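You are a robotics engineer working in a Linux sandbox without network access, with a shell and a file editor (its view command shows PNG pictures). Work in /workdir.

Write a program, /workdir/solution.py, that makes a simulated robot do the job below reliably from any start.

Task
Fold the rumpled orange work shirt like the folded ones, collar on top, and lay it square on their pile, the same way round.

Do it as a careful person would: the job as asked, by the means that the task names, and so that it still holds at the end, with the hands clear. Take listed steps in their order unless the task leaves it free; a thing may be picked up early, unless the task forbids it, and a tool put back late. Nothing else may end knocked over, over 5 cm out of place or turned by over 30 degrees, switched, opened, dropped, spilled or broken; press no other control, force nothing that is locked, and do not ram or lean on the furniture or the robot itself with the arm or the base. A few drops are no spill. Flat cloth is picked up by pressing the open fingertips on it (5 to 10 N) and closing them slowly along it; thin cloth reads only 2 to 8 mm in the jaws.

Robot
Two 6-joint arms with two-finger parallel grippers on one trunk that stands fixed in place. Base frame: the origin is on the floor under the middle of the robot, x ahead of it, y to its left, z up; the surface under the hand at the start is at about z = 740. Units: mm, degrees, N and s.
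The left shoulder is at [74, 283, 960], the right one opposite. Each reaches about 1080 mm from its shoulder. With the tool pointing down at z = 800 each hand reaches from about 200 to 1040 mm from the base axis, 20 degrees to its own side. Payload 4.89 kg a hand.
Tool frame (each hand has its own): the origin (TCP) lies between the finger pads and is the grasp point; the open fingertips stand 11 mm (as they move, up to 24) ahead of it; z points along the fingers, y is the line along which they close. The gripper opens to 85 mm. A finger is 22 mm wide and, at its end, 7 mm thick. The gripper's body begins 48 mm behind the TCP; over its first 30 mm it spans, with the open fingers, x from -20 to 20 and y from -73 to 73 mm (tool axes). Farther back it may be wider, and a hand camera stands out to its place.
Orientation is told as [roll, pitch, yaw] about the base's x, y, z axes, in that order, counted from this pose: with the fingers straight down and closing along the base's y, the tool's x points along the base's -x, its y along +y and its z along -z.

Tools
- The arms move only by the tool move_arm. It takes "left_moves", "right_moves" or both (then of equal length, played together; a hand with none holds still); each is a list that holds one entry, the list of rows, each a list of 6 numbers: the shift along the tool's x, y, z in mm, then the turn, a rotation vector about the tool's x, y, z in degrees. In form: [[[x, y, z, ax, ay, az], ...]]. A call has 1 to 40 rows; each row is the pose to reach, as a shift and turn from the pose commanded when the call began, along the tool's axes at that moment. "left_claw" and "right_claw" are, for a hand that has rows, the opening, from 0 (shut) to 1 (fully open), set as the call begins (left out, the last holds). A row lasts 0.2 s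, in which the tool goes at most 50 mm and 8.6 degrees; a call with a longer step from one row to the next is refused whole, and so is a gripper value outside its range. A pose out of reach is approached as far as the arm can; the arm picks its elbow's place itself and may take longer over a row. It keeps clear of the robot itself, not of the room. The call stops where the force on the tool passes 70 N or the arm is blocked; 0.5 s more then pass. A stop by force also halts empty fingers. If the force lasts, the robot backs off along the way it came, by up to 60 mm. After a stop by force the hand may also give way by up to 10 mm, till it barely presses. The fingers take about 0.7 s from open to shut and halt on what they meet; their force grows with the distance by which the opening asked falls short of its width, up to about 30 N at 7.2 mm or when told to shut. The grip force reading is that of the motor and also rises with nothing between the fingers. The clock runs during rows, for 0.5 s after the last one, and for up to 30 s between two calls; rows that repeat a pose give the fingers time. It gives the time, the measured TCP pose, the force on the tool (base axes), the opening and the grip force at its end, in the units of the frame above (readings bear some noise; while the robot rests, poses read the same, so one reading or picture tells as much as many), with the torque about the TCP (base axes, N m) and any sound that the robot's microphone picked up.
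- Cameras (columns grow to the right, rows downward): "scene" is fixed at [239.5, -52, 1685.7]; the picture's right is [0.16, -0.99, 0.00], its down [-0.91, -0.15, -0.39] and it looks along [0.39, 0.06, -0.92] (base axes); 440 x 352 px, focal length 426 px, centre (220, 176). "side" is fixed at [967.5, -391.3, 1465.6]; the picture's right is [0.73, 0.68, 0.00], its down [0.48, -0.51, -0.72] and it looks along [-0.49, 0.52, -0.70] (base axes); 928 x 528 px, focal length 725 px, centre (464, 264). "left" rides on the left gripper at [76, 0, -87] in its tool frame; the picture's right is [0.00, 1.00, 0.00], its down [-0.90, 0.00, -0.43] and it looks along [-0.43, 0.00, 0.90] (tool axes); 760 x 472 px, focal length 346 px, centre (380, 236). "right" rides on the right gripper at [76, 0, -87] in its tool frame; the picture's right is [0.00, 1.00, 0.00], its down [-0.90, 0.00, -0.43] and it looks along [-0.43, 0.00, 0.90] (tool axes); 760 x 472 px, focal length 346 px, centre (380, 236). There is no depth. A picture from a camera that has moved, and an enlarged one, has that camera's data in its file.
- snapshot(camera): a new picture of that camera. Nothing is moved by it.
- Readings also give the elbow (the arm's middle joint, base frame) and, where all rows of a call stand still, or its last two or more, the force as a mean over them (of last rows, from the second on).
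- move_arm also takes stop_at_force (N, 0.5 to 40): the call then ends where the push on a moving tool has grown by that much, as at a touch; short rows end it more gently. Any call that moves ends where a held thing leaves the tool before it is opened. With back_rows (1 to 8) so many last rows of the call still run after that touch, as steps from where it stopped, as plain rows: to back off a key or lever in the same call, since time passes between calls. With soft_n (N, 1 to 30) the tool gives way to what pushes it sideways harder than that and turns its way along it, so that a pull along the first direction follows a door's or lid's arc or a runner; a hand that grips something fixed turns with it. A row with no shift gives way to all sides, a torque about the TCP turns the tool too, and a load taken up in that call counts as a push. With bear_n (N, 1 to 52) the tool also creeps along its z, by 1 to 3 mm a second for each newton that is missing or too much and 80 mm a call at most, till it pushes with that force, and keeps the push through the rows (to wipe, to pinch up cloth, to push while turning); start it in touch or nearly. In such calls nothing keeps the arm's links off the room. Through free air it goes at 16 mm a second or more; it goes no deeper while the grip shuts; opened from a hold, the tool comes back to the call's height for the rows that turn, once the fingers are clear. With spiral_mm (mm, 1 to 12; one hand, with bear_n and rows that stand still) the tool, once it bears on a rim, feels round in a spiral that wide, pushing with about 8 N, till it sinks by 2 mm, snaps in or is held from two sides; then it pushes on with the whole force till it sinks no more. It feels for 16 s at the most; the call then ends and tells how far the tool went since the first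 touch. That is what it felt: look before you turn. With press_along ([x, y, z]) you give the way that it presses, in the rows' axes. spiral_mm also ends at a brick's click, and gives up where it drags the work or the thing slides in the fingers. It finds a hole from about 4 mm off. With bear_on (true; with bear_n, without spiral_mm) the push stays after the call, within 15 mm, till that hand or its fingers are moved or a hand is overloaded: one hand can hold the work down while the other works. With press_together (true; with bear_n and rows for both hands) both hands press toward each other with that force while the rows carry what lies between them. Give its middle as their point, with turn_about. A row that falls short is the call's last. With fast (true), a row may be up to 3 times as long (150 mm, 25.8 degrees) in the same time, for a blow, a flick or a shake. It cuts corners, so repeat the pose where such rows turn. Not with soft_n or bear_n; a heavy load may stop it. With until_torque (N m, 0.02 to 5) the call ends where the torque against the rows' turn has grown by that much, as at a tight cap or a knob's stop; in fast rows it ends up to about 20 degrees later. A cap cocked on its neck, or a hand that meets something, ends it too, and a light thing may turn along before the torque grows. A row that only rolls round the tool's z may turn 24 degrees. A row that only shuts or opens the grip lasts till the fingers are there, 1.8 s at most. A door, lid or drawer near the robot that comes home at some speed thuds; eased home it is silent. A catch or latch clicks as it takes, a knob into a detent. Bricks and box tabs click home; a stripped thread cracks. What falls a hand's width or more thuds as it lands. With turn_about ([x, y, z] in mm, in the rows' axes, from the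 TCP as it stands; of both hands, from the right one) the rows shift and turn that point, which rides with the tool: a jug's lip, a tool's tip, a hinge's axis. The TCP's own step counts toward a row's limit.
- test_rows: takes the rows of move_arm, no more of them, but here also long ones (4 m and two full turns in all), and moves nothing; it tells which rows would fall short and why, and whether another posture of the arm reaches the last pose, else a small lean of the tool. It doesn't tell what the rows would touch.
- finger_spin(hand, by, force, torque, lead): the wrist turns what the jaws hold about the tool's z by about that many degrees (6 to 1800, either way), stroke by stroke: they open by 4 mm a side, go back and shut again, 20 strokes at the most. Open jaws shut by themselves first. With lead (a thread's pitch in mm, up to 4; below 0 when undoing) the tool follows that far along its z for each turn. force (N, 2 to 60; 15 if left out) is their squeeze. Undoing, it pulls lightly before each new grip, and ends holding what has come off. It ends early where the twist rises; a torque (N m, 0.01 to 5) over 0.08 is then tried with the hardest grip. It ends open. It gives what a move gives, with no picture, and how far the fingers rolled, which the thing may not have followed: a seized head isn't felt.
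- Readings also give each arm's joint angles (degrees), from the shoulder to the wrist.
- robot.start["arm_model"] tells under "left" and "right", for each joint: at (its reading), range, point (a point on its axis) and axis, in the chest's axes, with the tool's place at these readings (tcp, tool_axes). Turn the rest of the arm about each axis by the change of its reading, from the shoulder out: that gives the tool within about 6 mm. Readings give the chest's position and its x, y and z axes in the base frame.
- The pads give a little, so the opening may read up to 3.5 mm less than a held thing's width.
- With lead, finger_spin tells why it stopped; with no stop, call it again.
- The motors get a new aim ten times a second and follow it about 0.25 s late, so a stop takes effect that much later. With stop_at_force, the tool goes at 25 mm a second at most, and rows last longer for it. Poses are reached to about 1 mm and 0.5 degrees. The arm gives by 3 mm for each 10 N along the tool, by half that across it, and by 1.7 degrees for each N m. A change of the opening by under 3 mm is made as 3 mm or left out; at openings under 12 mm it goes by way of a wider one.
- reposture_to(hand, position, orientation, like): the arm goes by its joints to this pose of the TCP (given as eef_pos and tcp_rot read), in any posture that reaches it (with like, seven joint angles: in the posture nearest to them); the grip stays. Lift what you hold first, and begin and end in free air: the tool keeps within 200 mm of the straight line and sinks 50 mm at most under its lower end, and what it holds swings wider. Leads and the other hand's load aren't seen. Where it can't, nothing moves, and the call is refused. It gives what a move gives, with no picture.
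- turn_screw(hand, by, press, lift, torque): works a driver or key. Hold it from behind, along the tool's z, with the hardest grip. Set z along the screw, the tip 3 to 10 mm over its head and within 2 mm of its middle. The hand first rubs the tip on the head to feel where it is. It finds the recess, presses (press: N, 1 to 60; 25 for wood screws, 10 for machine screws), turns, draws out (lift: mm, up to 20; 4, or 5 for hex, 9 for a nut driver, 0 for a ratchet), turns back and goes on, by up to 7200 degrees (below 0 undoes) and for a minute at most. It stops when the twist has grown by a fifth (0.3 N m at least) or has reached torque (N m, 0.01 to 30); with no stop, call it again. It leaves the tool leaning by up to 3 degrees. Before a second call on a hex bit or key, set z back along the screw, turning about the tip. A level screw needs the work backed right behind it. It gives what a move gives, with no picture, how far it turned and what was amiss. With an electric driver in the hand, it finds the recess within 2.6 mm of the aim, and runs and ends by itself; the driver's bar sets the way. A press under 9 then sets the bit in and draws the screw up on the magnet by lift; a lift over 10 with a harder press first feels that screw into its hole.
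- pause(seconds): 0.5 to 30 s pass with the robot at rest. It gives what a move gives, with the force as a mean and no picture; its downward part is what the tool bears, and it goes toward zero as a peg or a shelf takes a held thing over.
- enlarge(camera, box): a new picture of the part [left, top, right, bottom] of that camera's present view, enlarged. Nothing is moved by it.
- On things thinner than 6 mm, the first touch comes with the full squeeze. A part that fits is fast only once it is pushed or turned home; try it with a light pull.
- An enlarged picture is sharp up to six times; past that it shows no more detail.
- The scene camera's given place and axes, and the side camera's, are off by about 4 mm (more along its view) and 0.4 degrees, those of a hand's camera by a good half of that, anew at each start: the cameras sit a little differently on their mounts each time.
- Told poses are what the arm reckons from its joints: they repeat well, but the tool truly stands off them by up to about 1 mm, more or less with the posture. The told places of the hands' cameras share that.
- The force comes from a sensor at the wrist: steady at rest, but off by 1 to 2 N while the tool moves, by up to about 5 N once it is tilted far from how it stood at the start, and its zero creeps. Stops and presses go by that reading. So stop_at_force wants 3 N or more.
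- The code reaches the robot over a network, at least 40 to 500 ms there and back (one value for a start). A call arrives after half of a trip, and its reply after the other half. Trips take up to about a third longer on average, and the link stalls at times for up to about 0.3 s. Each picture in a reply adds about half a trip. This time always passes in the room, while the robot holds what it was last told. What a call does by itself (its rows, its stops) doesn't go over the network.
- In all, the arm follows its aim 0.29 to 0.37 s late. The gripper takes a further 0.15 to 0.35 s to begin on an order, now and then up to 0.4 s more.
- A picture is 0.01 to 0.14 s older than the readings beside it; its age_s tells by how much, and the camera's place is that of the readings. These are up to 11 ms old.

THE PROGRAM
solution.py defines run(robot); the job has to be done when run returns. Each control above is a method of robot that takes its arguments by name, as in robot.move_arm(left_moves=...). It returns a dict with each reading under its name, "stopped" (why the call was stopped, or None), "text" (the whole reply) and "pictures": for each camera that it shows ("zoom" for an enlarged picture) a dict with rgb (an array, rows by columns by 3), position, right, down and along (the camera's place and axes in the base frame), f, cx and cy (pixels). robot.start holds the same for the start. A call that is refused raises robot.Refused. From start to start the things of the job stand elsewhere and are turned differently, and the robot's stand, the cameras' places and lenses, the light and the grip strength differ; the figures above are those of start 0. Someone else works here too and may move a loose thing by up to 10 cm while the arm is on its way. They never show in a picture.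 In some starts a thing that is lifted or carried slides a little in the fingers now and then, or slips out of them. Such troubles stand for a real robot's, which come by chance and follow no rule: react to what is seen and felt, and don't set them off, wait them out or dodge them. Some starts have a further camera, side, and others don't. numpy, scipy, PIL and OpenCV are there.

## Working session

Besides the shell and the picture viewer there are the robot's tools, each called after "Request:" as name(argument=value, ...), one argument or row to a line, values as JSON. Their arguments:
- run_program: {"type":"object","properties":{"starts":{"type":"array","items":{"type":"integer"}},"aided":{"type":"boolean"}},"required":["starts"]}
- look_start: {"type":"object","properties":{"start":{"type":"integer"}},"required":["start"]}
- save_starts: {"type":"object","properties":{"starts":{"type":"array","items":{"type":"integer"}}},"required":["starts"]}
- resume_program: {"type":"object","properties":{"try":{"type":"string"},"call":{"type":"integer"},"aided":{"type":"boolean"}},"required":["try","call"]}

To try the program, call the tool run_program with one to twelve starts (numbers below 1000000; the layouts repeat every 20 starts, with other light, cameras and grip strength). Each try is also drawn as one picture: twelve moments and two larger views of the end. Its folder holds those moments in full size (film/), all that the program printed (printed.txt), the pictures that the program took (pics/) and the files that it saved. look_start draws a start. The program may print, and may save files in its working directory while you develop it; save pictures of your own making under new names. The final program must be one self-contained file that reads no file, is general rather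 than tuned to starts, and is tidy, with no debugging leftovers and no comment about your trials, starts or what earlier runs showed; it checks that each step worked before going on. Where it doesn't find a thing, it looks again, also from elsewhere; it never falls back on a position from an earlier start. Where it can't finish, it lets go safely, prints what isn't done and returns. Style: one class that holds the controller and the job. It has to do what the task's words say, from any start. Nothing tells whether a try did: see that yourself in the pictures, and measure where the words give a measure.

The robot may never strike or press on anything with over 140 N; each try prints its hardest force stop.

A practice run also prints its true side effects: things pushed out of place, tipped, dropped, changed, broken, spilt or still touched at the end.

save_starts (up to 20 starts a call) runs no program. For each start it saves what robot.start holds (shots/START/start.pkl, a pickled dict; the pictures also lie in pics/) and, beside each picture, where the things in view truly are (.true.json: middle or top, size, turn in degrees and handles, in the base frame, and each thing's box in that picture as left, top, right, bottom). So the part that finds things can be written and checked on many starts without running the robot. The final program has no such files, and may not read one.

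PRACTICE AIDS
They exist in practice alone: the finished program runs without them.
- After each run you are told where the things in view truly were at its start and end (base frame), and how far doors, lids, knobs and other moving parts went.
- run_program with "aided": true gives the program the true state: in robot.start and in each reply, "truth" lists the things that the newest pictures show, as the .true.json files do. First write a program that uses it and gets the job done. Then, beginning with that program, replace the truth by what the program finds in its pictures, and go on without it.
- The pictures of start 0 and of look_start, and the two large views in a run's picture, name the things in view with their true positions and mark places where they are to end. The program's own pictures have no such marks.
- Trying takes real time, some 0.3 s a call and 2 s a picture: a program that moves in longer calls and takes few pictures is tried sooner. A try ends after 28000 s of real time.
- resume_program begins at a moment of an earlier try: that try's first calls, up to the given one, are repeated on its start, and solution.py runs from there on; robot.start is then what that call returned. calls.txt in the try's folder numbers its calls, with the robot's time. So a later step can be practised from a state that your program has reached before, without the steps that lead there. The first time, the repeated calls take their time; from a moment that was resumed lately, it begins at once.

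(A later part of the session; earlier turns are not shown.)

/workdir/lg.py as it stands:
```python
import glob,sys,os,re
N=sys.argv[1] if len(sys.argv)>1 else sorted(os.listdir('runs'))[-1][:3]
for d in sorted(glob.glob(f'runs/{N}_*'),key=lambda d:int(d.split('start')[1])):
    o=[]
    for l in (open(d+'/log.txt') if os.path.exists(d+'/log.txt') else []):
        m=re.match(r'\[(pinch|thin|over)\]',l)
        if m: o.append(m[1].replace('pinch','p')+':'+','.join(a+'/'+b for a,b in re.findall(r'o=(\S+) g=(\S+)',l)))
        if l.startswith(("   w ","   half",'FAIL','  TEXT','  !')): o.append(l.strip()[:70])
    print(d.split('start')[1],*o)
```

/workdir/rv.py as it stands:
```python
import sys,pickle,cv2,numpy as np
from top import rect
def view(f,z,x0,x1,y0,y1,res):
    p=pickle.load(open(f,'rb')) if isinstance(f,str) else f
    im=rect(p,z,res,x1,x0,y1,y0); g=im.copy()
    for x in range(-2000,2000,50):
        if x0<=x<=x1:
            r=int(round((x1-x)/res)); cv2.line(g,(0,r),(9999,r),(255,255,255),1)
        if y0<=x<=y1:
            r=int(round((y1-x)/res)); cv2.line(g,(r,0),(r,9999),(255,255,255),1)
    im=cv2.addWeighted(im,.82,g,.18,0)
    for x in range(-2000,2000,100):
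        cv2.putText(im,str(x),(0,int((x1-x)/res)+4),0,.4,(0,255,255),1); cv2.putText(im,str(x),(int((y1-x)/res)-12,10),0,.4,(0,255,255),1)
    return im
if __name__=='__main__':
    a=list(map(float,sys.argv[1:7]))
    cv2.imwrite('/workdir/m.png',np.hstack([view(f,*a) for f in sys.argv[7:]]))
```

Request:
run_program(
  starts=[320,323,324,328,335,339,300,303,344,348,315,319],
)

```text
start 320: the program ran to its end; ended at 121 s after 57 calls; force stops 0; side effects: none; picture: runs/027_start320/film.png
truly, at the start (base frame, mm): orange work shirt middle [629.0, 28.0, 759.0], its own corners (two of the hem, then the upper outer ends) [[885.0, 308.0, 742.0], [886.0, -183.0, 742.0], [582.0, -128.0, 741.0], [421.0, 182.0, 741.0]], the middle of its top edge [500.0, -132.0, 747.0], 52% lying open
truly, at the end (base frame, mm): orange work shirt middle [707.0, -465.0, 795.0], its own corners (two of the hem, then the upper outer ends) [[817.0, -342.0, 789.0], [816.0, -567.0, 792.0], [810.0, -488.0, 786.0], [796.0, -489.0, 798.0]], the middle of its top edge [896.0, -483.0, 781.0], 29% lying open
The shirt lies folded on the pile.

start 323: the program ran to its end; ended at 122 s after 56 calls; force stops 0; side effects: none; picture: runs/027_start323/film.png
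truly, at the start (base frame, mm): orange work shirt middle [665.0, 62.0, 759.0], its own corners (two of the hem, then the upper outer ends) [[965.0, 296.0, 742.0], [884.0, -188.0, 742.0], [593.0, -83.0, 741.0], [486.0, 249.0, 741.0]], the middle of its top edge [512.0, -74.0, 747.0], 52% lying open; folded work shirt middle [774.0, -449.0, 769.0], turned -98.0 degrees; folded work shirt middle [778.0, -448.0, 749.0], turned -101.0 degrees
truly, at the end (base frame, mm): orange work shirt middle [770.0, -453.0, 796.0], its own corners (two of the hem, then the upper outer ends) [[904.0, -410.0, 781.0], [869.0, -541.0, 786.0], [866.0, -457.0, 793.0], [869.0, -506.0, 794.0]], the middle of its top edge [954.0, -487.0, 780.0], 27% lying open
The shirt lies folded on the pile.

start 324: the program ran to its end; ended at 116 s after 59 calls; force stops 0; side effects: none; picture: runs/027_start324/film.png
truly, at the start (base frame, mm): orange work shirt middle [682.0, 51.0, 759.0], its own corners (two of the hem, then the upper outer ends) [[970.0, 299.0, 742.0], [912.0, -188.0, 742.0], [617.0, -97.0, 741.0], [494.0, 229.0, 741.0]], the middle of its top edge [535.0, -92.0, 747.0], 52% lying open; folded work shirt middle [737.0, -434.0, 769.0], turned -83.0 degrees; folded work shirt middle [740.0, -422.0, 749.0], turned -85.0 degrees
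truly, at the end (base frame, mm): orange work shirt middle [733.0, -443.0, 793.0], its own corners (two of the hem, then the upper outer ends) [[854.0, -334.0, 783.0], [864.0, -558.0, 798.0], [831.0, -451.0, 784.0], [823.0, -480.0, 794.0]], the middle of its top edge [918.0, -418.0, 781.0], 28% lying open
The shirt lies folded on the pile.

start 328: the program ran to its end; ended at 127 s after 65 calls; force stops 0; side effects: none; picture: runs/027_start328/film.png
truly, at the start (base frame, mm): orange work shirt middle [592.0, 70.0, 759.0], its own corners (two of the hem, then the upper outer ends) [[910.0, 278.0, 742.0], [790.0, -198.0, 742.0], [509.0, -69.0, 741.0], [429.0, 270.0, 741.0]], the middle of its top edge [428.0, -53.0, 746.0], 52% lying open; folded work shirt middle [656.0, -427.0, 769.0], turned -75.0 degrees; folded work shirt middle [657.0, -420.0, 749.0], turned -78.0 degrees
truly, at the end (base frame, mm): orange work shirt middle [647.0, -424.0, 793.0], its own corners (two of the hem, then the upper outer ends) [[748.0, -301.0, 784.0], [801.0, -475.0, 789.0], [755.0, -415.0, 784.0], [753.0, -438.0, 793.0]], the middle of its top edge [820.0, -355.0, 781.0], 28% lying open
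The shirt lies folded on the pile.

start 335: the program ran to its end; ended at 132 s after 67 calls; force stops 0; side effects: none; picture: runs/027_start335/film.png
truly, at the start (base frame, mm): orange work shirt middle [562.0, -14.0, 759.0], its own corners (two of the hem, then the upper outer ends) [[880.0, 195.0, 742.0], [760.0, -281.0, 742.0], [479.0, -154.0, 741.0], [398.0, 186.0, 741.0]], the middle of its top edge [398.0, -138.0, 747.0], 52% lying open; folded work shirt middle [622.0, -498.0, 769.0], turned -85.0 degrees; folded work shirt middle [626.0, -490.0, 749.0], turned -88.0 degrees
truly, at the end (base frame, mm): orange work shirt middle [620.0, -502.0, 795.0], its own corners (two of the hem, then the upper outer ends) [[742.0, -412.0, 788.0], [766.0, -602.0, 792.0], [724.0, -515.0, 787.0], [719.0, -550.0, 792.0]], the middle of its top edge [805.0, -486.0, 781.0], 27% lying open
The shirt lies folded on the pile.

start 339: the program ran to its end; ended at 127 s after 59 calls; force stops 0; side effects: none; picture: runs/027_start339/film.png
truly, at the start (base frame, mm): orange work shirt middle [671.0, -4.0, 759.0], its own corners (two of the hem, then the upper outer ends) [[960.0, 243.0, 742.0], [901.0, -244.0, 742.0], [606.0, -152.0, 741.0], [483.0, 175.0, 741.0]], the middle of its top edge [524.0, -146.0, 747.0], 52% lying open; folded work shirt middle [693.0, -502.0, 769.0], turned -101.0 degrees; folded work shirt middle [697.0, -498.0, 749.0], turned -103.0 degrees
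truly, at the end (base frame, mm): orange work shirt middle [681.0, -502.0, 797.0], its own corners (two of the hem, then the upper outer ends) [[791.0, -460.0, 786.0], [783.0, -605.0, 783.0], [778.0, -530.0, 789.0], [762.0, -572.0, 807.0]], the middle of its top edge [861.0, -542.0, 789.0], 26% lying open
The shirt lies folded on the pile.

start 300: the program ran to its end; ended at 146 s after 63 calls; force stops 0; side effects: none; picture: runs/027_start300/film.png
truly, at the start (base frame, mm): orange work shirt middle [629.0, 27.0, 759.0], its own corners (two of the hem, then the upper outer ends) [[885.0, 308.0, 742.0], [886.0, -183.0, 742.0], [582.0, -128.0, 741.0], [421.0, 181.0, 741.0]], the middle of its top edge [500.0, -132.0, 747.0], 52% lying open; folded work shirt middle [710.0, -471.0, 769.0], turned -97.0 degrees; folded work shirt middle [715.0, -471.0, 749.0], turned -99.0 degrees
truly, at the end (base frame, mm): orange work shirt middle [695.0, -484.0, 797.0], its own corners (two of the hem, then the upper outer ends) [[838.0, -468.0, 783.0], [800.0, -614.0, 781.0], [792.0, -509.0, 791.0], [788.0, -532.0, 795.0]], the middle of its top edge [863.0, -521.0, 781.0], 27% lying open
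The shirt lies folded on the pile.

start 303: the program ran to its end; ended at 153 s after 68 calls; force stops 0; side effects: none; picture: runs/027_start303/film.png
truly, at the start (base frame, mm): orange work shirt middle [665.0, 62.0, 759.0], its own corners (two of the hem, then the upper outer ends) [[965.0, 296.0, 742.0], [884.0, -188.0, 742.0], [593.0, -83.0, 741.0], [486.0, 249.0, 741.0]], the middle of its top edge [512.0, -74.0, 747.0], 52% lying open; folded work shirt middle [774.0, -449.0, 769.0], turned -98.0 degrees; folded work shirt middle [778.0, -448.0, 749.0], turned -101.0 degrees
truly, at the end (base frame, mm): orange work shirt middle [763.0, -447.0, 796.0], its own corners (two of the hem, then the upper outer ends) [[880.0, -373.0, 781.0], [884.0, -548.0, 788.0], [862.0, -495.0, 798.0], [837.0, -508.0, 806.0]], the middle of its top edge [933.0, -449.0, 781.0], 25% lying open
The shirt lies folded on the pile.

start 344: the program ran to its end; ended at 163 s after 69 calls; force stops 0; side effects: none; picture: runs/027_start344/film.png
truly, at the start (base frame, mm): orange work shirt middle [682.0, 51.0, 759.0], its own corners (two of the hem, then the upper outer ends) [[970.0, 299.0, 742.0], [912.0, -188.0, 742.0], [617.0, -97.0, 741.0], [494.0, 229.0, 741.0]], the middle of its top edge [535.0, -92.0, 747.0], 52% lying open; folded work shirt middle [737.0, -434.0, 769.0], turned -83.0 degrees; folded work shirt middle [740.0, -422.0, 749.0], turned -85.0 degrees
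truly, at the end (base frame, mm): orange work shirt middle [730.0, -449.0, 793.0], its own corners (two of the hem, then the upper outer ends) [[866.0, -327.0, 792.0], [872.0, -525.0, 785.0], [816.0, -431.0, 792.0], [821.0, -495.0, 803.0]], the middle of its top edge [915.0, -457.0, 781.0], 28% lying open
The shirt lies folded on the pile.

start 348: the program ran to its end; ended at 118 s after 56 calls; force stops 0; side effects: none; picture: runs/027_start348/film.png
truly, at the start (base frame, mm): orange work shirt middle [592.0, 70.0, 759.0], its own corners (two of the hem, then the upper outer ends) [[910.0, 278.0, 742.0], [790.0, -198.0, 742.0], [509.0, -69.0, 741.0], [429.0, 270.0, 741.0]], the middle of its top edge [428.0, -53.0, 746.0], 52% lying open; folded work shirt middle [656.0, -427.0, 769.0], turned -75.0 degrees; folded work shirt middle [657.0, -420.0, 749.0], turned -78.0 degrees
truly, at the end (base frame, mm): orange work shirt middle [648.0, -426.0, 795.0], its own corners (two of the hem, then the upper outer ends) [[737.0, -277.0, 787.0], [770.0, -480.0, 786.0], [734.0, -388.0, 793.0], [769.0, -421.0, 784.0]], the middle of its top edge [833.0, -390.0, 781.0], 28% lying open
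The shirt lies folded on the pile.

start 315: the program ran to its end; ended at 138 s after 63 calls; force stops 0; side effects: none; picture: runs/027_start315/film.png
truly, at the start (base frame, mm): orange work shirt middle [562.0, -14.0, 759.0], its own corners (two of the hem, then the upper outer ends) [[880.0, 195.0, 742.0], [760.0, -281.0, 742.0], [479.0, -154.0, 741.0], [398.0, 186.0, 741.0]], the middle of its top edge [398.0, -138.0, 747.0], 52% lying open; folded work shirt middle [622.0, -498.0, 769.0], turned -85.0 degrees; folded work shirt middle [626.0, -490.0, 749.0], turned -88.0 degrees
truly, at the end (base frame, mm): orange work shirt middle [614.0, -505.0, 791.0], its own corners (two of the hem, then the upper outer ends) [[736.0, -390.0, 789.0], [754.0, -603.0, 786.0], [690.0, -503.0, 784.0], [738.0, -473.0, 785.0]], the middle of its top edge [804.0, -541.0, 781.0], 30% lying open
The shirt lies folded on the pile.

start 319: the program ran to its end; ended at 123 s after 63 calls; force stops 0; side effects: none; picture: runs/027_start319/film.png
truly, at the start (base frame, mm): orange work shirt middle [671.0, -4.0, 759.0], its own corners (two of the hem, then the upper outer ends) [[960.0, 243.0, 742.0], [901.0, -244.0, 742.0], [606.0, -152.0, 741.0], [483.0, 175.0, 741.0]], the middle of its top edge [524.0, -146.0, 747.0], 52% lying open
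truly, at the end (base frame, mm): orange work shirt middle [681.0, -511.0, 796.0], its own corners (two of the hem, then the upper outer ends) [[821.0, -482.0, 782.0], [777.0, -627.0, 794.0], [769.0, -570.0, 792.0], [769.0, -571.0, 800.0]], the middle of its top edge [856.0, -541.0, 781.0], 26% lying open
The shirt lies folded on the pile.
```

```bash
cd /workdir; python3 lg.py | sed 's/ .* w 2/ w 2/'; python3 ms.py; python3 all.py - end 4 400
```

```text
300 w 256 thin:4.6/41,4.9/42 p:6.5/28,7.2/30 over:6.1/27,6.8/28 ! pull 2.4 5.5 lean [ 41. -58.]
303 w 248 thin:5.2/22,6.1/19 p:7.5/19,6.1/19 over:7.5/18,5.2/34 ! pull 6.2 7.7 lean [ 43. -56.]
315 w 256 thin:4.3/13,4.3/38 p:6.8/27,8.1/29 over:6.5/26,7.1/26 ! pull 4.3 6.4 lean [ 30. -51.]
319 w 250 thin:4.3/30,4.7/30 p:7.4/20,7.0/26 over:6.6/18,6.6/25 ! pull 3.5 5.6 lean [ 39. -60.]
320 w 263 p:6.4/27,7.6/19 over:6.4/26,6.4/15 ! pull 4.2 6.9 lean [ 42. -57.]
323 w 250 p:6.0/24,6.8/20 over:4.7/36,6.5/19 ! pull 3.9 5.2 lean [ 43. -56.]
324 w 250 p:6.5/25,6.5/15 over:6.0/23,6.0/14 ! pull 3.7 4.9 lean [ 43. -57.]
328 w 250 thin:4.8/29,7.3/16 p:7.3/25,6.8/15 over:6.8/24,6.4/14 ! pull 2.5 5.9 lean [ 26. -38.]
335 w 251 thin:3.6/34,7.6/12 p:7.6/20,7.6/12 over:6.9/17,6.4/8 ! pull 3.5 5.1 lean [ 30. -52.]
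339 w 256 thin:4.9/44,5.9/24 p:7.2/23,5.9/23 over:6.8/22,5.9/22 ! pull 6.1 8.8 lean [ 39. -59.]
344 w 256 thin:6.4/13,3.6/21 p:6.4/12,8.8/18 over:5.6/21,7.6/15 ! pull 2.6 2.7 lean [ 42. -54.]
348 w 240 p:7.2/18,7.7/20 over:6.4/16,7.2/19 ! pull 2.4 2.2 lean [ 25. -39.]
 300 len 683 w  256  256  254  252  254 collar  -2 | L  132  132  133  135  135 R  132  145  151  157  153 | max 136 159 far 184
 303 len 652 w  242  246  248  250  254 collar   4 | L  133  130  132  133  136 R  132  133  137  136  135 | max 137 138 far 188
 315 len 667 w  262  260  256  256  258 collar  -4 | L  140  144  143  145  136 R  129  145  154  160  166 | max 146 168 far 192
 319 len 661 w  252  252  250  252  250 collar  -4 | L  135  133  136  138  136 R  130  132  139  146  143 | max 138 147 far 187
 320 len 648 w  260  266  262  260  260 collar   2 | L  130  134  139  145  143 R  130  133  135  143  145 | max 146 146 far 191
 323 len 674 w  254  254  250  246  250 collar   2 | L   66  134  134  135  134 R  128  131  135  140  141 | max 137 142 far 187
 324 len 666 w  262  254  250  250  246 collar   2 | L  133  132  132  134  134 R  134  147  144  154  152 | max 135 158 far 187
 328 len 662 w  252  252  250  256  258 collar   2 | L  139  145  152  157  164 R  125  126  130  131  128 | max 164 131 far 190
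 335 len 658 w  254  256  250  248  252 collar   4 | L  132  130  131  133  132 R  131  135  140  143  141 | max 134 143 far 187
 339 len 648 w  264  256  256  250  248 collar  -4 | L  137  136  138  140  139 R  124  124  126  136  135 | max 141 138 far 185
 344 len 668 w  254  254  256  250  248 collar  -2 | L  133  130  132  132  132 R  136  149  158  166  171 | max 134 172 far 195
 348 len 657 w  244  240  240  246  248 collar   4 | L  132  126  138  146  148 R  134  135  138  141  142 | max 149 143 far 191
```

View /workdir/m.png

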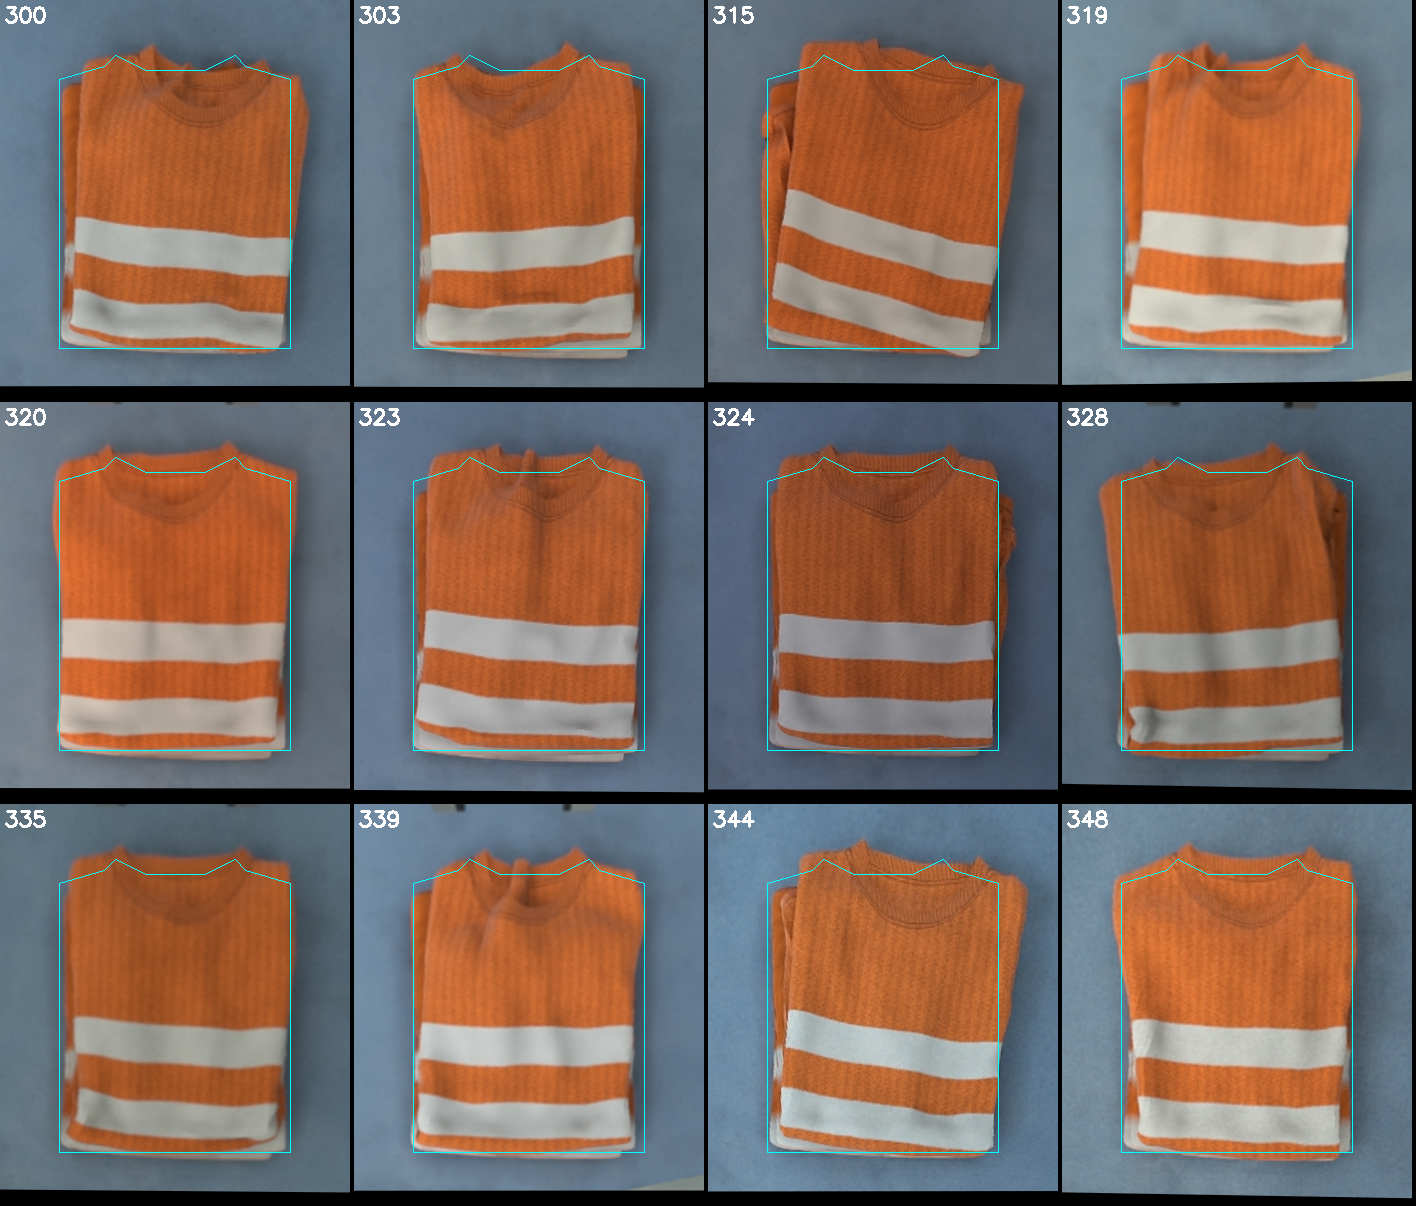

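```bash
cd /workdir && wc -l main.py && sed -n 1,360p main.py
```

```text
683 main.py
"""Fold the rumpled work shirt and lay it on the pile of folded ones.

The shirt is handled three times, always with both hands:
1. It is lifted by the hem corners and swung out face up across the table, collar to the right.
2. It is lifted along one side fold and let down in a loop, which tucks both sides under.
3. The strip is lifted along its half fold and swung out over the pile, collar on top.

A hand's state is [x, y, z, yaw, lean_x, lean_y]: the place of the shut fingertips, the turn about
the fingers, and the degrees by which they point toward +x and +y instead of straight down.
A plan is a picture redrawn as seen from above: a dict of arrays over GRID.
"""
import cv2
import numpy as np
from scipy.spatial.distance import cdist
from scipy.spatial.transform import Rotation

HANDS = ("left", "right")
SIDE = {"left": 1, "right": -1}
ARM_BASE = {"left": np.array([60.0, 420.0, 960.0]), "right": np.array([60.0, -420.0, 960.0])}
UPPER_ARM, FOREARM, WRIST_OFFSET, WRIST_LINK, HAND_LENGTH = 425, 392, 134, 100, 266
LONGEST_STRETCH = 795
TOOL_DOWN = np.diag([-1.0, 1.0, -1.0])
TIP = 23.5
ROW = 0.2

TABLE = 740.0
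PILE_TOP = 779.0
HEM_WIDTH = 490.0
# Outline of a folded shirt: along it (toward the collar) and across it.
FOLDED = np.array([(-178, -139), (145, -139), (160, -85), (174, -72), (156, -35),
                   (156, 35), (174, 72), (160, 85), (145, 139), (-178, 139)], float)
# The grips on the half fold: how far from the strip's sides, their inward lean, and the turn that keeps
# the chest rounded outward while it hangs.
INSET = {"left": 62, "right": 66}
SPLAY = {"left": 17, "right": 16}
TWIST = {"left": 32, "right": 12}
# Row by row, the hands' way that swings the halved strip forward: along the pile, height over it.
SWING = [(-100, 410), (-10, 400), (-145, 390), (-205, 362), (-132, 365), (-3, 320), (-12, 415),
         (-3, 280), (-3, 148), (-42, 100)]

CELL = 2.0
GRID = np.stack(np.meshgrid(np.arange(60, 1260, CELL), np.arange(-900, 960, CELL), indexing="ij"), axis=-1)


def heading(degrees):
    return np.array([np.cos(np.radians(degrees)), np.sin(np.radians(degrees))])


def bearing(vector):
    return np.degrees(np.arctan2(vector[1], vector[0]))


def frame(degrees):
    return np.array([heading(degrees), heading(degrees + 90)])


def grow(mask, radius):
    """Widens a mask by radius (mm), or narrows it where that is negative."""
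    if radius < 0:
        return ~grow(~mask, -radius)
    return cv2.distanceTransform((~mask).astype(np.uint8), cv2.DIST_L2, 5) <= radius / CELL


def read(layer, points):
    index = np.rint((points - GRID[0, 0]) / CELL).astype(int)
    return layer[np.clip(index[..., 0], 0, layer.shape[0] - 1), np.clip(index[..., 1], 0, layer.shape[1] - 1)]


def outline(mask, tolerance):
    contours = cv2.findContours(mask.astype(np.uint8), cv2.RETR_EXTERNAL, cv2.CHAIN_APPROX_NONE)[0]
    if not contours:
        raise RuntimeError("the shirt is not in view")
    vertices = cv2.approxPolyDP(max(contours, key=len), tolerance / CELL, True)[:, 0]
    return GRID[vertices[:, 1], vertices[:, 0]]


def extent(points, places):
    """The lowest and the highest second coordinate of the points at each given first coordinate."""
    cuts = [points[np.abs(points[:, 0] - place) <= CELL, 1] for place in places]
    return np.array([(cut.min(), cut.max()) if len(cut) else (np.nan, np.nan) for cut in cuts]).T


def fit_line(x, y):
    """Slope and offset; NaN where most of y is missing."""
    known = ~np.isnan(y)
    return np.polyfit(x[known], y[known], 1) if known.mean() > 0.5 else (np.nan, np.nan)


class ShirtFolder:
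    def __init__(self, robot):
        self.robot = robot
        self.reading = robot.start
        self.yaw = {hand: float(robot.start[hand + "_tcp_rot"][2]) for hand in HANDS}
        self.pile = self.pile_angle = None
        self.table_edge = None
        self.spread_x = self.collar_y = None

    # ---- Arm geometry

    @staticmethod
    def tool_axes(yaw, lean):
        tilt = Rotation.from_rotvec([lean[1], -lean[0], 0], degrees=True)
        return (tilt * Rotation.from_euler("z", yaw, degrees=True)).as_matrix() @ TOOL_DOWN

    def pose(self, hand):
        turn = Rotation.from_euler("xyz", self.reading[hand + "_tcp_rot"], degrees=True)
        return np.array(self.reading[hand + "_eef_pos"], float), turn.as_matrix() @ TOOL_DOWN

    def state(self, hand):
        tcp, axes = self.pose(hand)
        fingers = axes[:, 2]
        lean = heading(bearing(fingers)) * np.degrees(np.arccos(np.clip(-fingers[2], -1, 1)))
        yaw = bearing(-(self.tool_axes(0, lean) @ TOOL_DOWN).T @ axes[:, 0])
        yaw = self.yaw[hand] + (yaw - self.yaw[hand] + 180) % 360 - 180
        return np.r_[tcp + TIP * fingers, yaw, lean]

    @staticmethod
    def wrist(hand, tip, fingers):
        """For each direction of the fingers: the three wrist joints from the arm's base, and the arm's normal."""
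        last = tip - HAND_LENGTH * fingers - ARM_BASE[hand]
        offset = WRIST_OFFSET * SIDE[hand]
        pan = np.arctan2(last[:, 1], last[:, 0]) + np.arcsin(np.clip(offset / np.hypot(*last[:, :2].T), -1, 1))
        normal = np.c_[-np.sin(pan), np.cos(pan), 0 * pan]
        link = np.cross(fingers, normal)
        middle = last - WRIST_LINK * link / np.linalg.norm(link, axis=1, keepdims=True)
        return middle + offset * normal, middle, last, normal

    def stretch(self, hand, tip, leans):
        """For each lean: how far the upper arm and the forearm have to reach together."""
        leans = np.radians(np.atleast_2d(leans))
        tilt = np.linalg.norm(leans, axis=1, keepdims=True)
        fingers = np.c_[leans * np.sinc(tilt / np.pi), -np.cos(tilt)]
        return np.linalg.norm(self.wrist(hand, tip, fingers)[0], axis=1)

    def within_reach(self, hand, states):
        """The states with as much outward lean added as they need, eased in and out along the way."""
        states = np.array(states, float)
        outward = np.array([heading(bearing(state[:3] - ARM_BASE[hand])) for state in states])
        needed = []
        for state, way in zip(states, outward):
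            stretch = self.stretch(hand, state[:3], state[4:] + np.arange(95)[:, None] * way)
            needed.append(np.argmax(stretch <= max(LONGEST_STRETCH, stretch.min() + 5)))
        index = np.arange(len(states))
        states[:, 4:] += (needed - 7 * np.abs(index[:, None] - index)).max(axis=1)[:, None] * outward
        return states

    def arm_spheres(self, hand, tcp, axes):
        """Rows of [x, y, z, radius] that cover the arm."""
        first, middle, last, normal = (v[0] for v in self.wrist(hand, tcp + TIP * axes[:, 2], axes[None, :, 2]))
        span = np.linalg.norm(first)
        bend = np.arccos(np.clip((UPPER_ARM ** 2 + span ** 2 - FOREARM ** 2) / (2 * UPPER_ARM * span), -1, 1))
        elbow = Rotation.from_rotvec(-bend * normal).apply(first * UPPER_ARM / span)
        aside = -138 * SIDE[hand] * normal
        palm, camera, pads = tcp - ARM_BASE[hand] + np.array([[0, 0, -80], [76, 0, -87], [0, 0, 5]]) @ axes.T
        links = [(aside, elbow + aside, 58), (elbow + 1.2 * aside, elbow, 60), (elbow, first, 45),
                 (palm, camera, 20), (palm, pads, 25)]
        links += [(a + 22 * (a - b) / np.linalg.norm(a - b), b, 42)
                  for a, b in ((first, middle), (middle, last), (last, palm))]
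        return np.vstack([np.c_[ARM_BASE[hand] + np.linspace(a, b, 12), [radius] * 12] for a, b, radius in links])

    def clearance(self, poses):
        left, right = (self.arm_spheres(hand, *poses.get(hand, self.pose(hand))) for hand in HANDS)
        return (cdist(left[:, :3], right[:, :3]) - left[:, 3:] - right[:, 3]).min()

    def touch_state(self, hand, height, spot, yaw, tilt=0.0):
        """The state with both fingertips this high over spot: it leans only about their closing line."""
        along = heading(yaw)
        tilts = tilt + np.sign(along @ (spot - ARM_BASE[hand][:2])) * np.arange(46)
        stretch = self.stretch(hand, np.r_[spot, TABLE], tilts[:, None] * along)
        tilt = tilts[np.argmax(stretch <= max(LONGEST_STRETCH - 3, stretch.min() + 1))]
        to_pad_middle = 8 * np.clip(tilt / 10, -1, 1) * along
        return np.r_[spot + to_pad_middle, TABLE + height + 11 * abs(np.sin(np.radians(tilt))), yaw, tilt * along]

    def view_state(self, hand, target, yaw, distance):
        """The state from which the hand's camera sees target beside the fingers."""
        outward = heading(bearing(target - ARM_BASE[hand][:2]))
        for tilt in range(45):
            tip = np.r_[target, TABLE] - self.tool_axes(yaw, tilt * outward) @ [55 - 0.19 * distance, 0, distance]
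            if self.stretch(hand, tip, tilt * outward)[0] < LONGEST_STRETCH - 20:
                break
        return np.r_[tip, yaw, tilt * outward]

    # ---- Moving

    def send(self, rows, claw=None, **options):
        for hand, moves in rows.items():
            options[hand + "_moves"] = [moves]
            if claw is not None:
                options[hand + "_claw"] = float(claw)
        self.reading = self.robot.move_arm(**options)
        if self.reading["stopped"]:
            raise RuntimeError(self.reading["stopped"])

    def rest(self, hands, rows=1, claw=None, **options):
        self.send({hand: [[0.0] * 6] * rows for hand in hands}, claw, **options)

    def play(self, tracks, claw=None):
        """Moves each hand through its states, one a row."""
        poses = {}
        for hand, states in tracks.items():
            axes, poses[hand] = self.pose(hand)[1], []
            for state in self.within_reach(hand, states):
                turn = Rotation.from_matrix(axes.T @ self.tool_axes(state[3], state[4:])).as_rotvec()
                turn /= max(1, np.linalg.norm(turn) / np.radians(20))
                axes = axes @ Rotation.from_rotvec(turn).as_matrix()
                poses[hand].append((state[:3] - TIP * axes[:, 2], axes))
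        steps = [dict(zip(poses, step)) for step in zip(*poses.values())]
        if min(map(self.clearance, steps)) < min(10, self.clearance({}) - 2):
            raise RuntimeError("the arms would come too close to each other")
        for first in range(0, len(steps), 40):
            rows = {}
            for hand, track in poses.items():
                tcp, axes = self.pose(hand)
                rows[hand] = [np.r_[axes.T @ (place - tcp),
                                    Rotation.from_matrix(axes.T @ turn).as_rotvec(degrees=True)].tolist()
                              for place, turn in track[first:first + 40]]
            self.send(rows, claw, fast=True)
        self.yaw.update({hand: states[-1][3] for hand, states in tracks.items()})

    def carry(self, keys, claw=None):
        """Moves through keys, each a pair of the seconds that it takes and the state to reach by hand."""
        times = np.cumsum([0] + [seconds for seconds, _ in keys])
        rows = np.arange(ROW, times[-1] + ROW / 2, ROW)
        ways = {hand: np.array([self.state(hand)] + [states[hand] for _, states in keys]) for hand in keys[0][1]}
        self.play({hand: np.array([np.interp(rows, times, column) for column in way.T]).T
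                   for hand, way in ways.items()}, claw)

    def travel(self, *stations, speed=350, claw=None):
        """Moves through stations, each a state by hand, at an even speed."""
        keys, before = [], {hand: self.state(hand) for hand in HANDS}
        for station in stations:
            steps = np.array([np.subtract(station[hand], before[hand]) for hand in station])
            seconds = max(np.linalg.norm(steps[:, :3], axis=1).max() / speed,
                          np.linalg.norm(steps[:, 3:], axis=1).max() / 65)
            keys.append(((seconds // ROW + 1) * ROW, station))
            before = station
        self.carry(keys, claw)

    def shifted(self, x, y, z):
        return {hand: self.state(hand) + [x, y, z, 0, 0, 0] for hand in HANDS}

    # ---- Gripping

    def holding(self):
        return [hand for hand in HANDS if 0.5 < self.reading[hand + "_opening"] < 16]

    def check_grips(self):
        if len(self.holding()) < 2:
            raise RuntimeError("the shirt slipped out of a hand")

    def squeeze(self, hand):
        """Jaws may halt early on a soft bundle; they are eased and shut again till they press."""
        for _ in range(5):
            opening = self.reading[hand + "_opening"]
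            if opening < 0.5 or self.reading[hand + "_finger_force"] > 11:
                return
            self.rest([hand], claw=(opening + 5) / 85)
            self.rest([hand], claw=0)

    def pinch(self, grips, claw, least, height=2):
        """Gathers cloth at grips (spot, yaw and maybe tilt, by hand); anew where the jaws hold less than least."""
        for attempt in range(3):
            above, near, on = ({hand: self.touch_state(hand, height + gap, *grip) for hand, grip in grips.items()}
                               for gap in (50, 14, -0.5))
            self.travel(above, near, speed=250, claw=claw + 0.06 * attempt)
            self.travel(on, speed=30)
            downward = -sum(self.pose(hand)[1][2] for hand in grips)
            press = {"bear_n": 5.5, "press_along": (downward / np.linalg.norm(downward)).tolist()}
            self.rest(grips, **press)
            self.rest(grips, claw=0, **press)
            for hand in grips:
                self.squeeze(hand)
            if not set(grips) <= set(self.holding()):
                raise RuntimeError("a pinch caught no cloth")
            grips = {hand: grip for hand, grip in grips.items() if self.reading[hand + "_opening"] < least}
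            if not grips or attempt == 2:
                return
            self.rest(grips, claw=claw, **press)

    def tauten(self, force, widest):
        """Parts the hands till the cloth between them pulls with force; gives half their distance at that pull."""
        left, right = self.state("left"), self.state("right")
        span = np.linalg.norm((left - right)[:2])
        way = (left - right)[:2] / span
        extra, extras, pulls = -24, [], []
        while True:
            apart = np.r_[way * extra / 2, 0, 0, 0, 0]
            self.play({"left": [left + apart] * 3, "right": [right - apart] * 3})
            self.check_grips()
            forces = np.subtract(self.reading["right_wrist_force"], self.reading["left_wrist_force"])
            extras.append(extra)
            pulls.append(forces[:2] @ way / 2)
            if pulls[-1] >= pulls[0] + force:
                return (span + np.interp(pulls[0] + force, pulls[-2:], extras[-2:])) / 2
            if span + extra >= widest:
                return (span + extra) / 2
            extra += 26 if pulls[-1] < pulls[0] + 0.7 else 12

    # ---- Seeing

    def plan(self, picture, z):
        """Redraws a hand camera's picture on the level z, leaving out what the fingers may hide."""
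        ray = np.dstack([GRID, np.full(GRID.shape[:2], z)]) - picture["position"]
        depth = np.maximum(ray @ picture["along"], 1)
        across, down = ray @ picture["right"] / depth, ray @ picture["down"] / depth
        column = (picture["cx"] + picture["f"] * across - 0.5).astype(np.float32)
        row = (picture["cy"] + picture["f"] * down - 0.5).astype(np.float32)
        rows, columns = picture["rgb"].shape[:2]
        seen = (column >= 0) & (column <= columns - 1) & (row >= 0) & (row <= rows - 1)
        seen &= down < 0.07 + 0.5 * np.maximum(np.abs(across) - 0.42, 0)
        red, green, blue = cv2.split(cv2.remap(picture["rgb"].astype(np.float32), column, row, cv2.INTER_LINEAR))
        warmth = (red - blue) / (red + green + blue + 20)
        orange = (warmth > 0.16) & (red - green > 0.42 * (red - blue))
        overexposed = (warmth > 0.11) & (red > 240) & (GRID[..., 0] > (self.table_edge or 0))
        return {"seen": seen, "orange": grow(grow(seen & (orange | overexposed), -2), 2), "warmth": warmth}

    @staticmethod
    def merge(plans):
        return {layer: np.any([plan[layer] for plan in plans], axis=0) for layer in ("seen", "orange")}

    def look(self, hand, z):
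        return self.plan(self.photo(hand), z)

    def photo(self, hand):
        return self.robot.snapshot(camera=hand)["pictures"][hand]

    def overview(self, x, y, z):
        """The plan of a shirt that lies across the table about x, y; each camera takes one half."""
        self.travel({hand: self.view_state(hand, (x, y + 185 * SIDE[hand]), -90, 530) for hand in HANDS})
        return self.merge([self.look(hand, z) for hand in HANDS])

    def find_table_edge(self, plan):
        """The near edge is where the floor's colour last gives way to the table's cooler one."""
        bare = plan["seen"] & ~grow(plan["orange"], 70) & (np.abs(GRID[..., 1]) < 560)
        rows = np.flatnonzero(bare.sum(axis=1) > 20)
        x = GRID[rows, 0, 0]
        tint = np.array([np.percentile(plan["warmth"][row][bare[row]], 35) for row in rows])
        cools = tint[:-6] - tint[6:] > 0.025
        self.table_edge = x[:-6][cools & (x[:-6] < 520)].max(initial=x[0])

    @staticmethod
    def match_folded(plan, centre, angles, span, step):
        """Score, centre and angle of the best match with a folded shirt's colours within span of centre."""
        def lattice(*halves):
            ticks = [step * np.arange(-(half // step), half // step + 1) for half in halves]
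            return np.stack(np.meshgrid(*ticks, indexing="ij"), axis=-1)

        local, window = lattice(210, 170), lattice(210 + span, 170 + span)
        shape = np.zeros(local.shape[:2], np.uint8)
        cv2.fillPoly(shape, [np.rint((FOLDED - local[0, 0])[:, ::-1] / step).astype(np.int32)], 1)
        stripes = (local[..., 0] <= -132) | (np.abs(local[..., 0] + 70) <= 22)
        pattern = (np.where((shape > 0) & ~stripes, 1, -1) / shape.size).astype(np.float32)
        signs = (2 * plan["orange"] - plan["seen"]).astype(np.float32)
        best = (-np.inf,)
        for angle in angles:
            scores = cv2.matchTemplate(read(signs, centre + window @ frame(angle)), pattern, cv2.TM_CCORR)
            scores = cv2.GaussianBlur(scores, (0, 0), 5 / step)
            if scores.max() > best[0]:
                shift = window[np.unravel_index(scores.argmax(), scores.shape)] - local[0, 0]
                best = (scores.max(), centre + shift @ frame(angle), float(angle))
```

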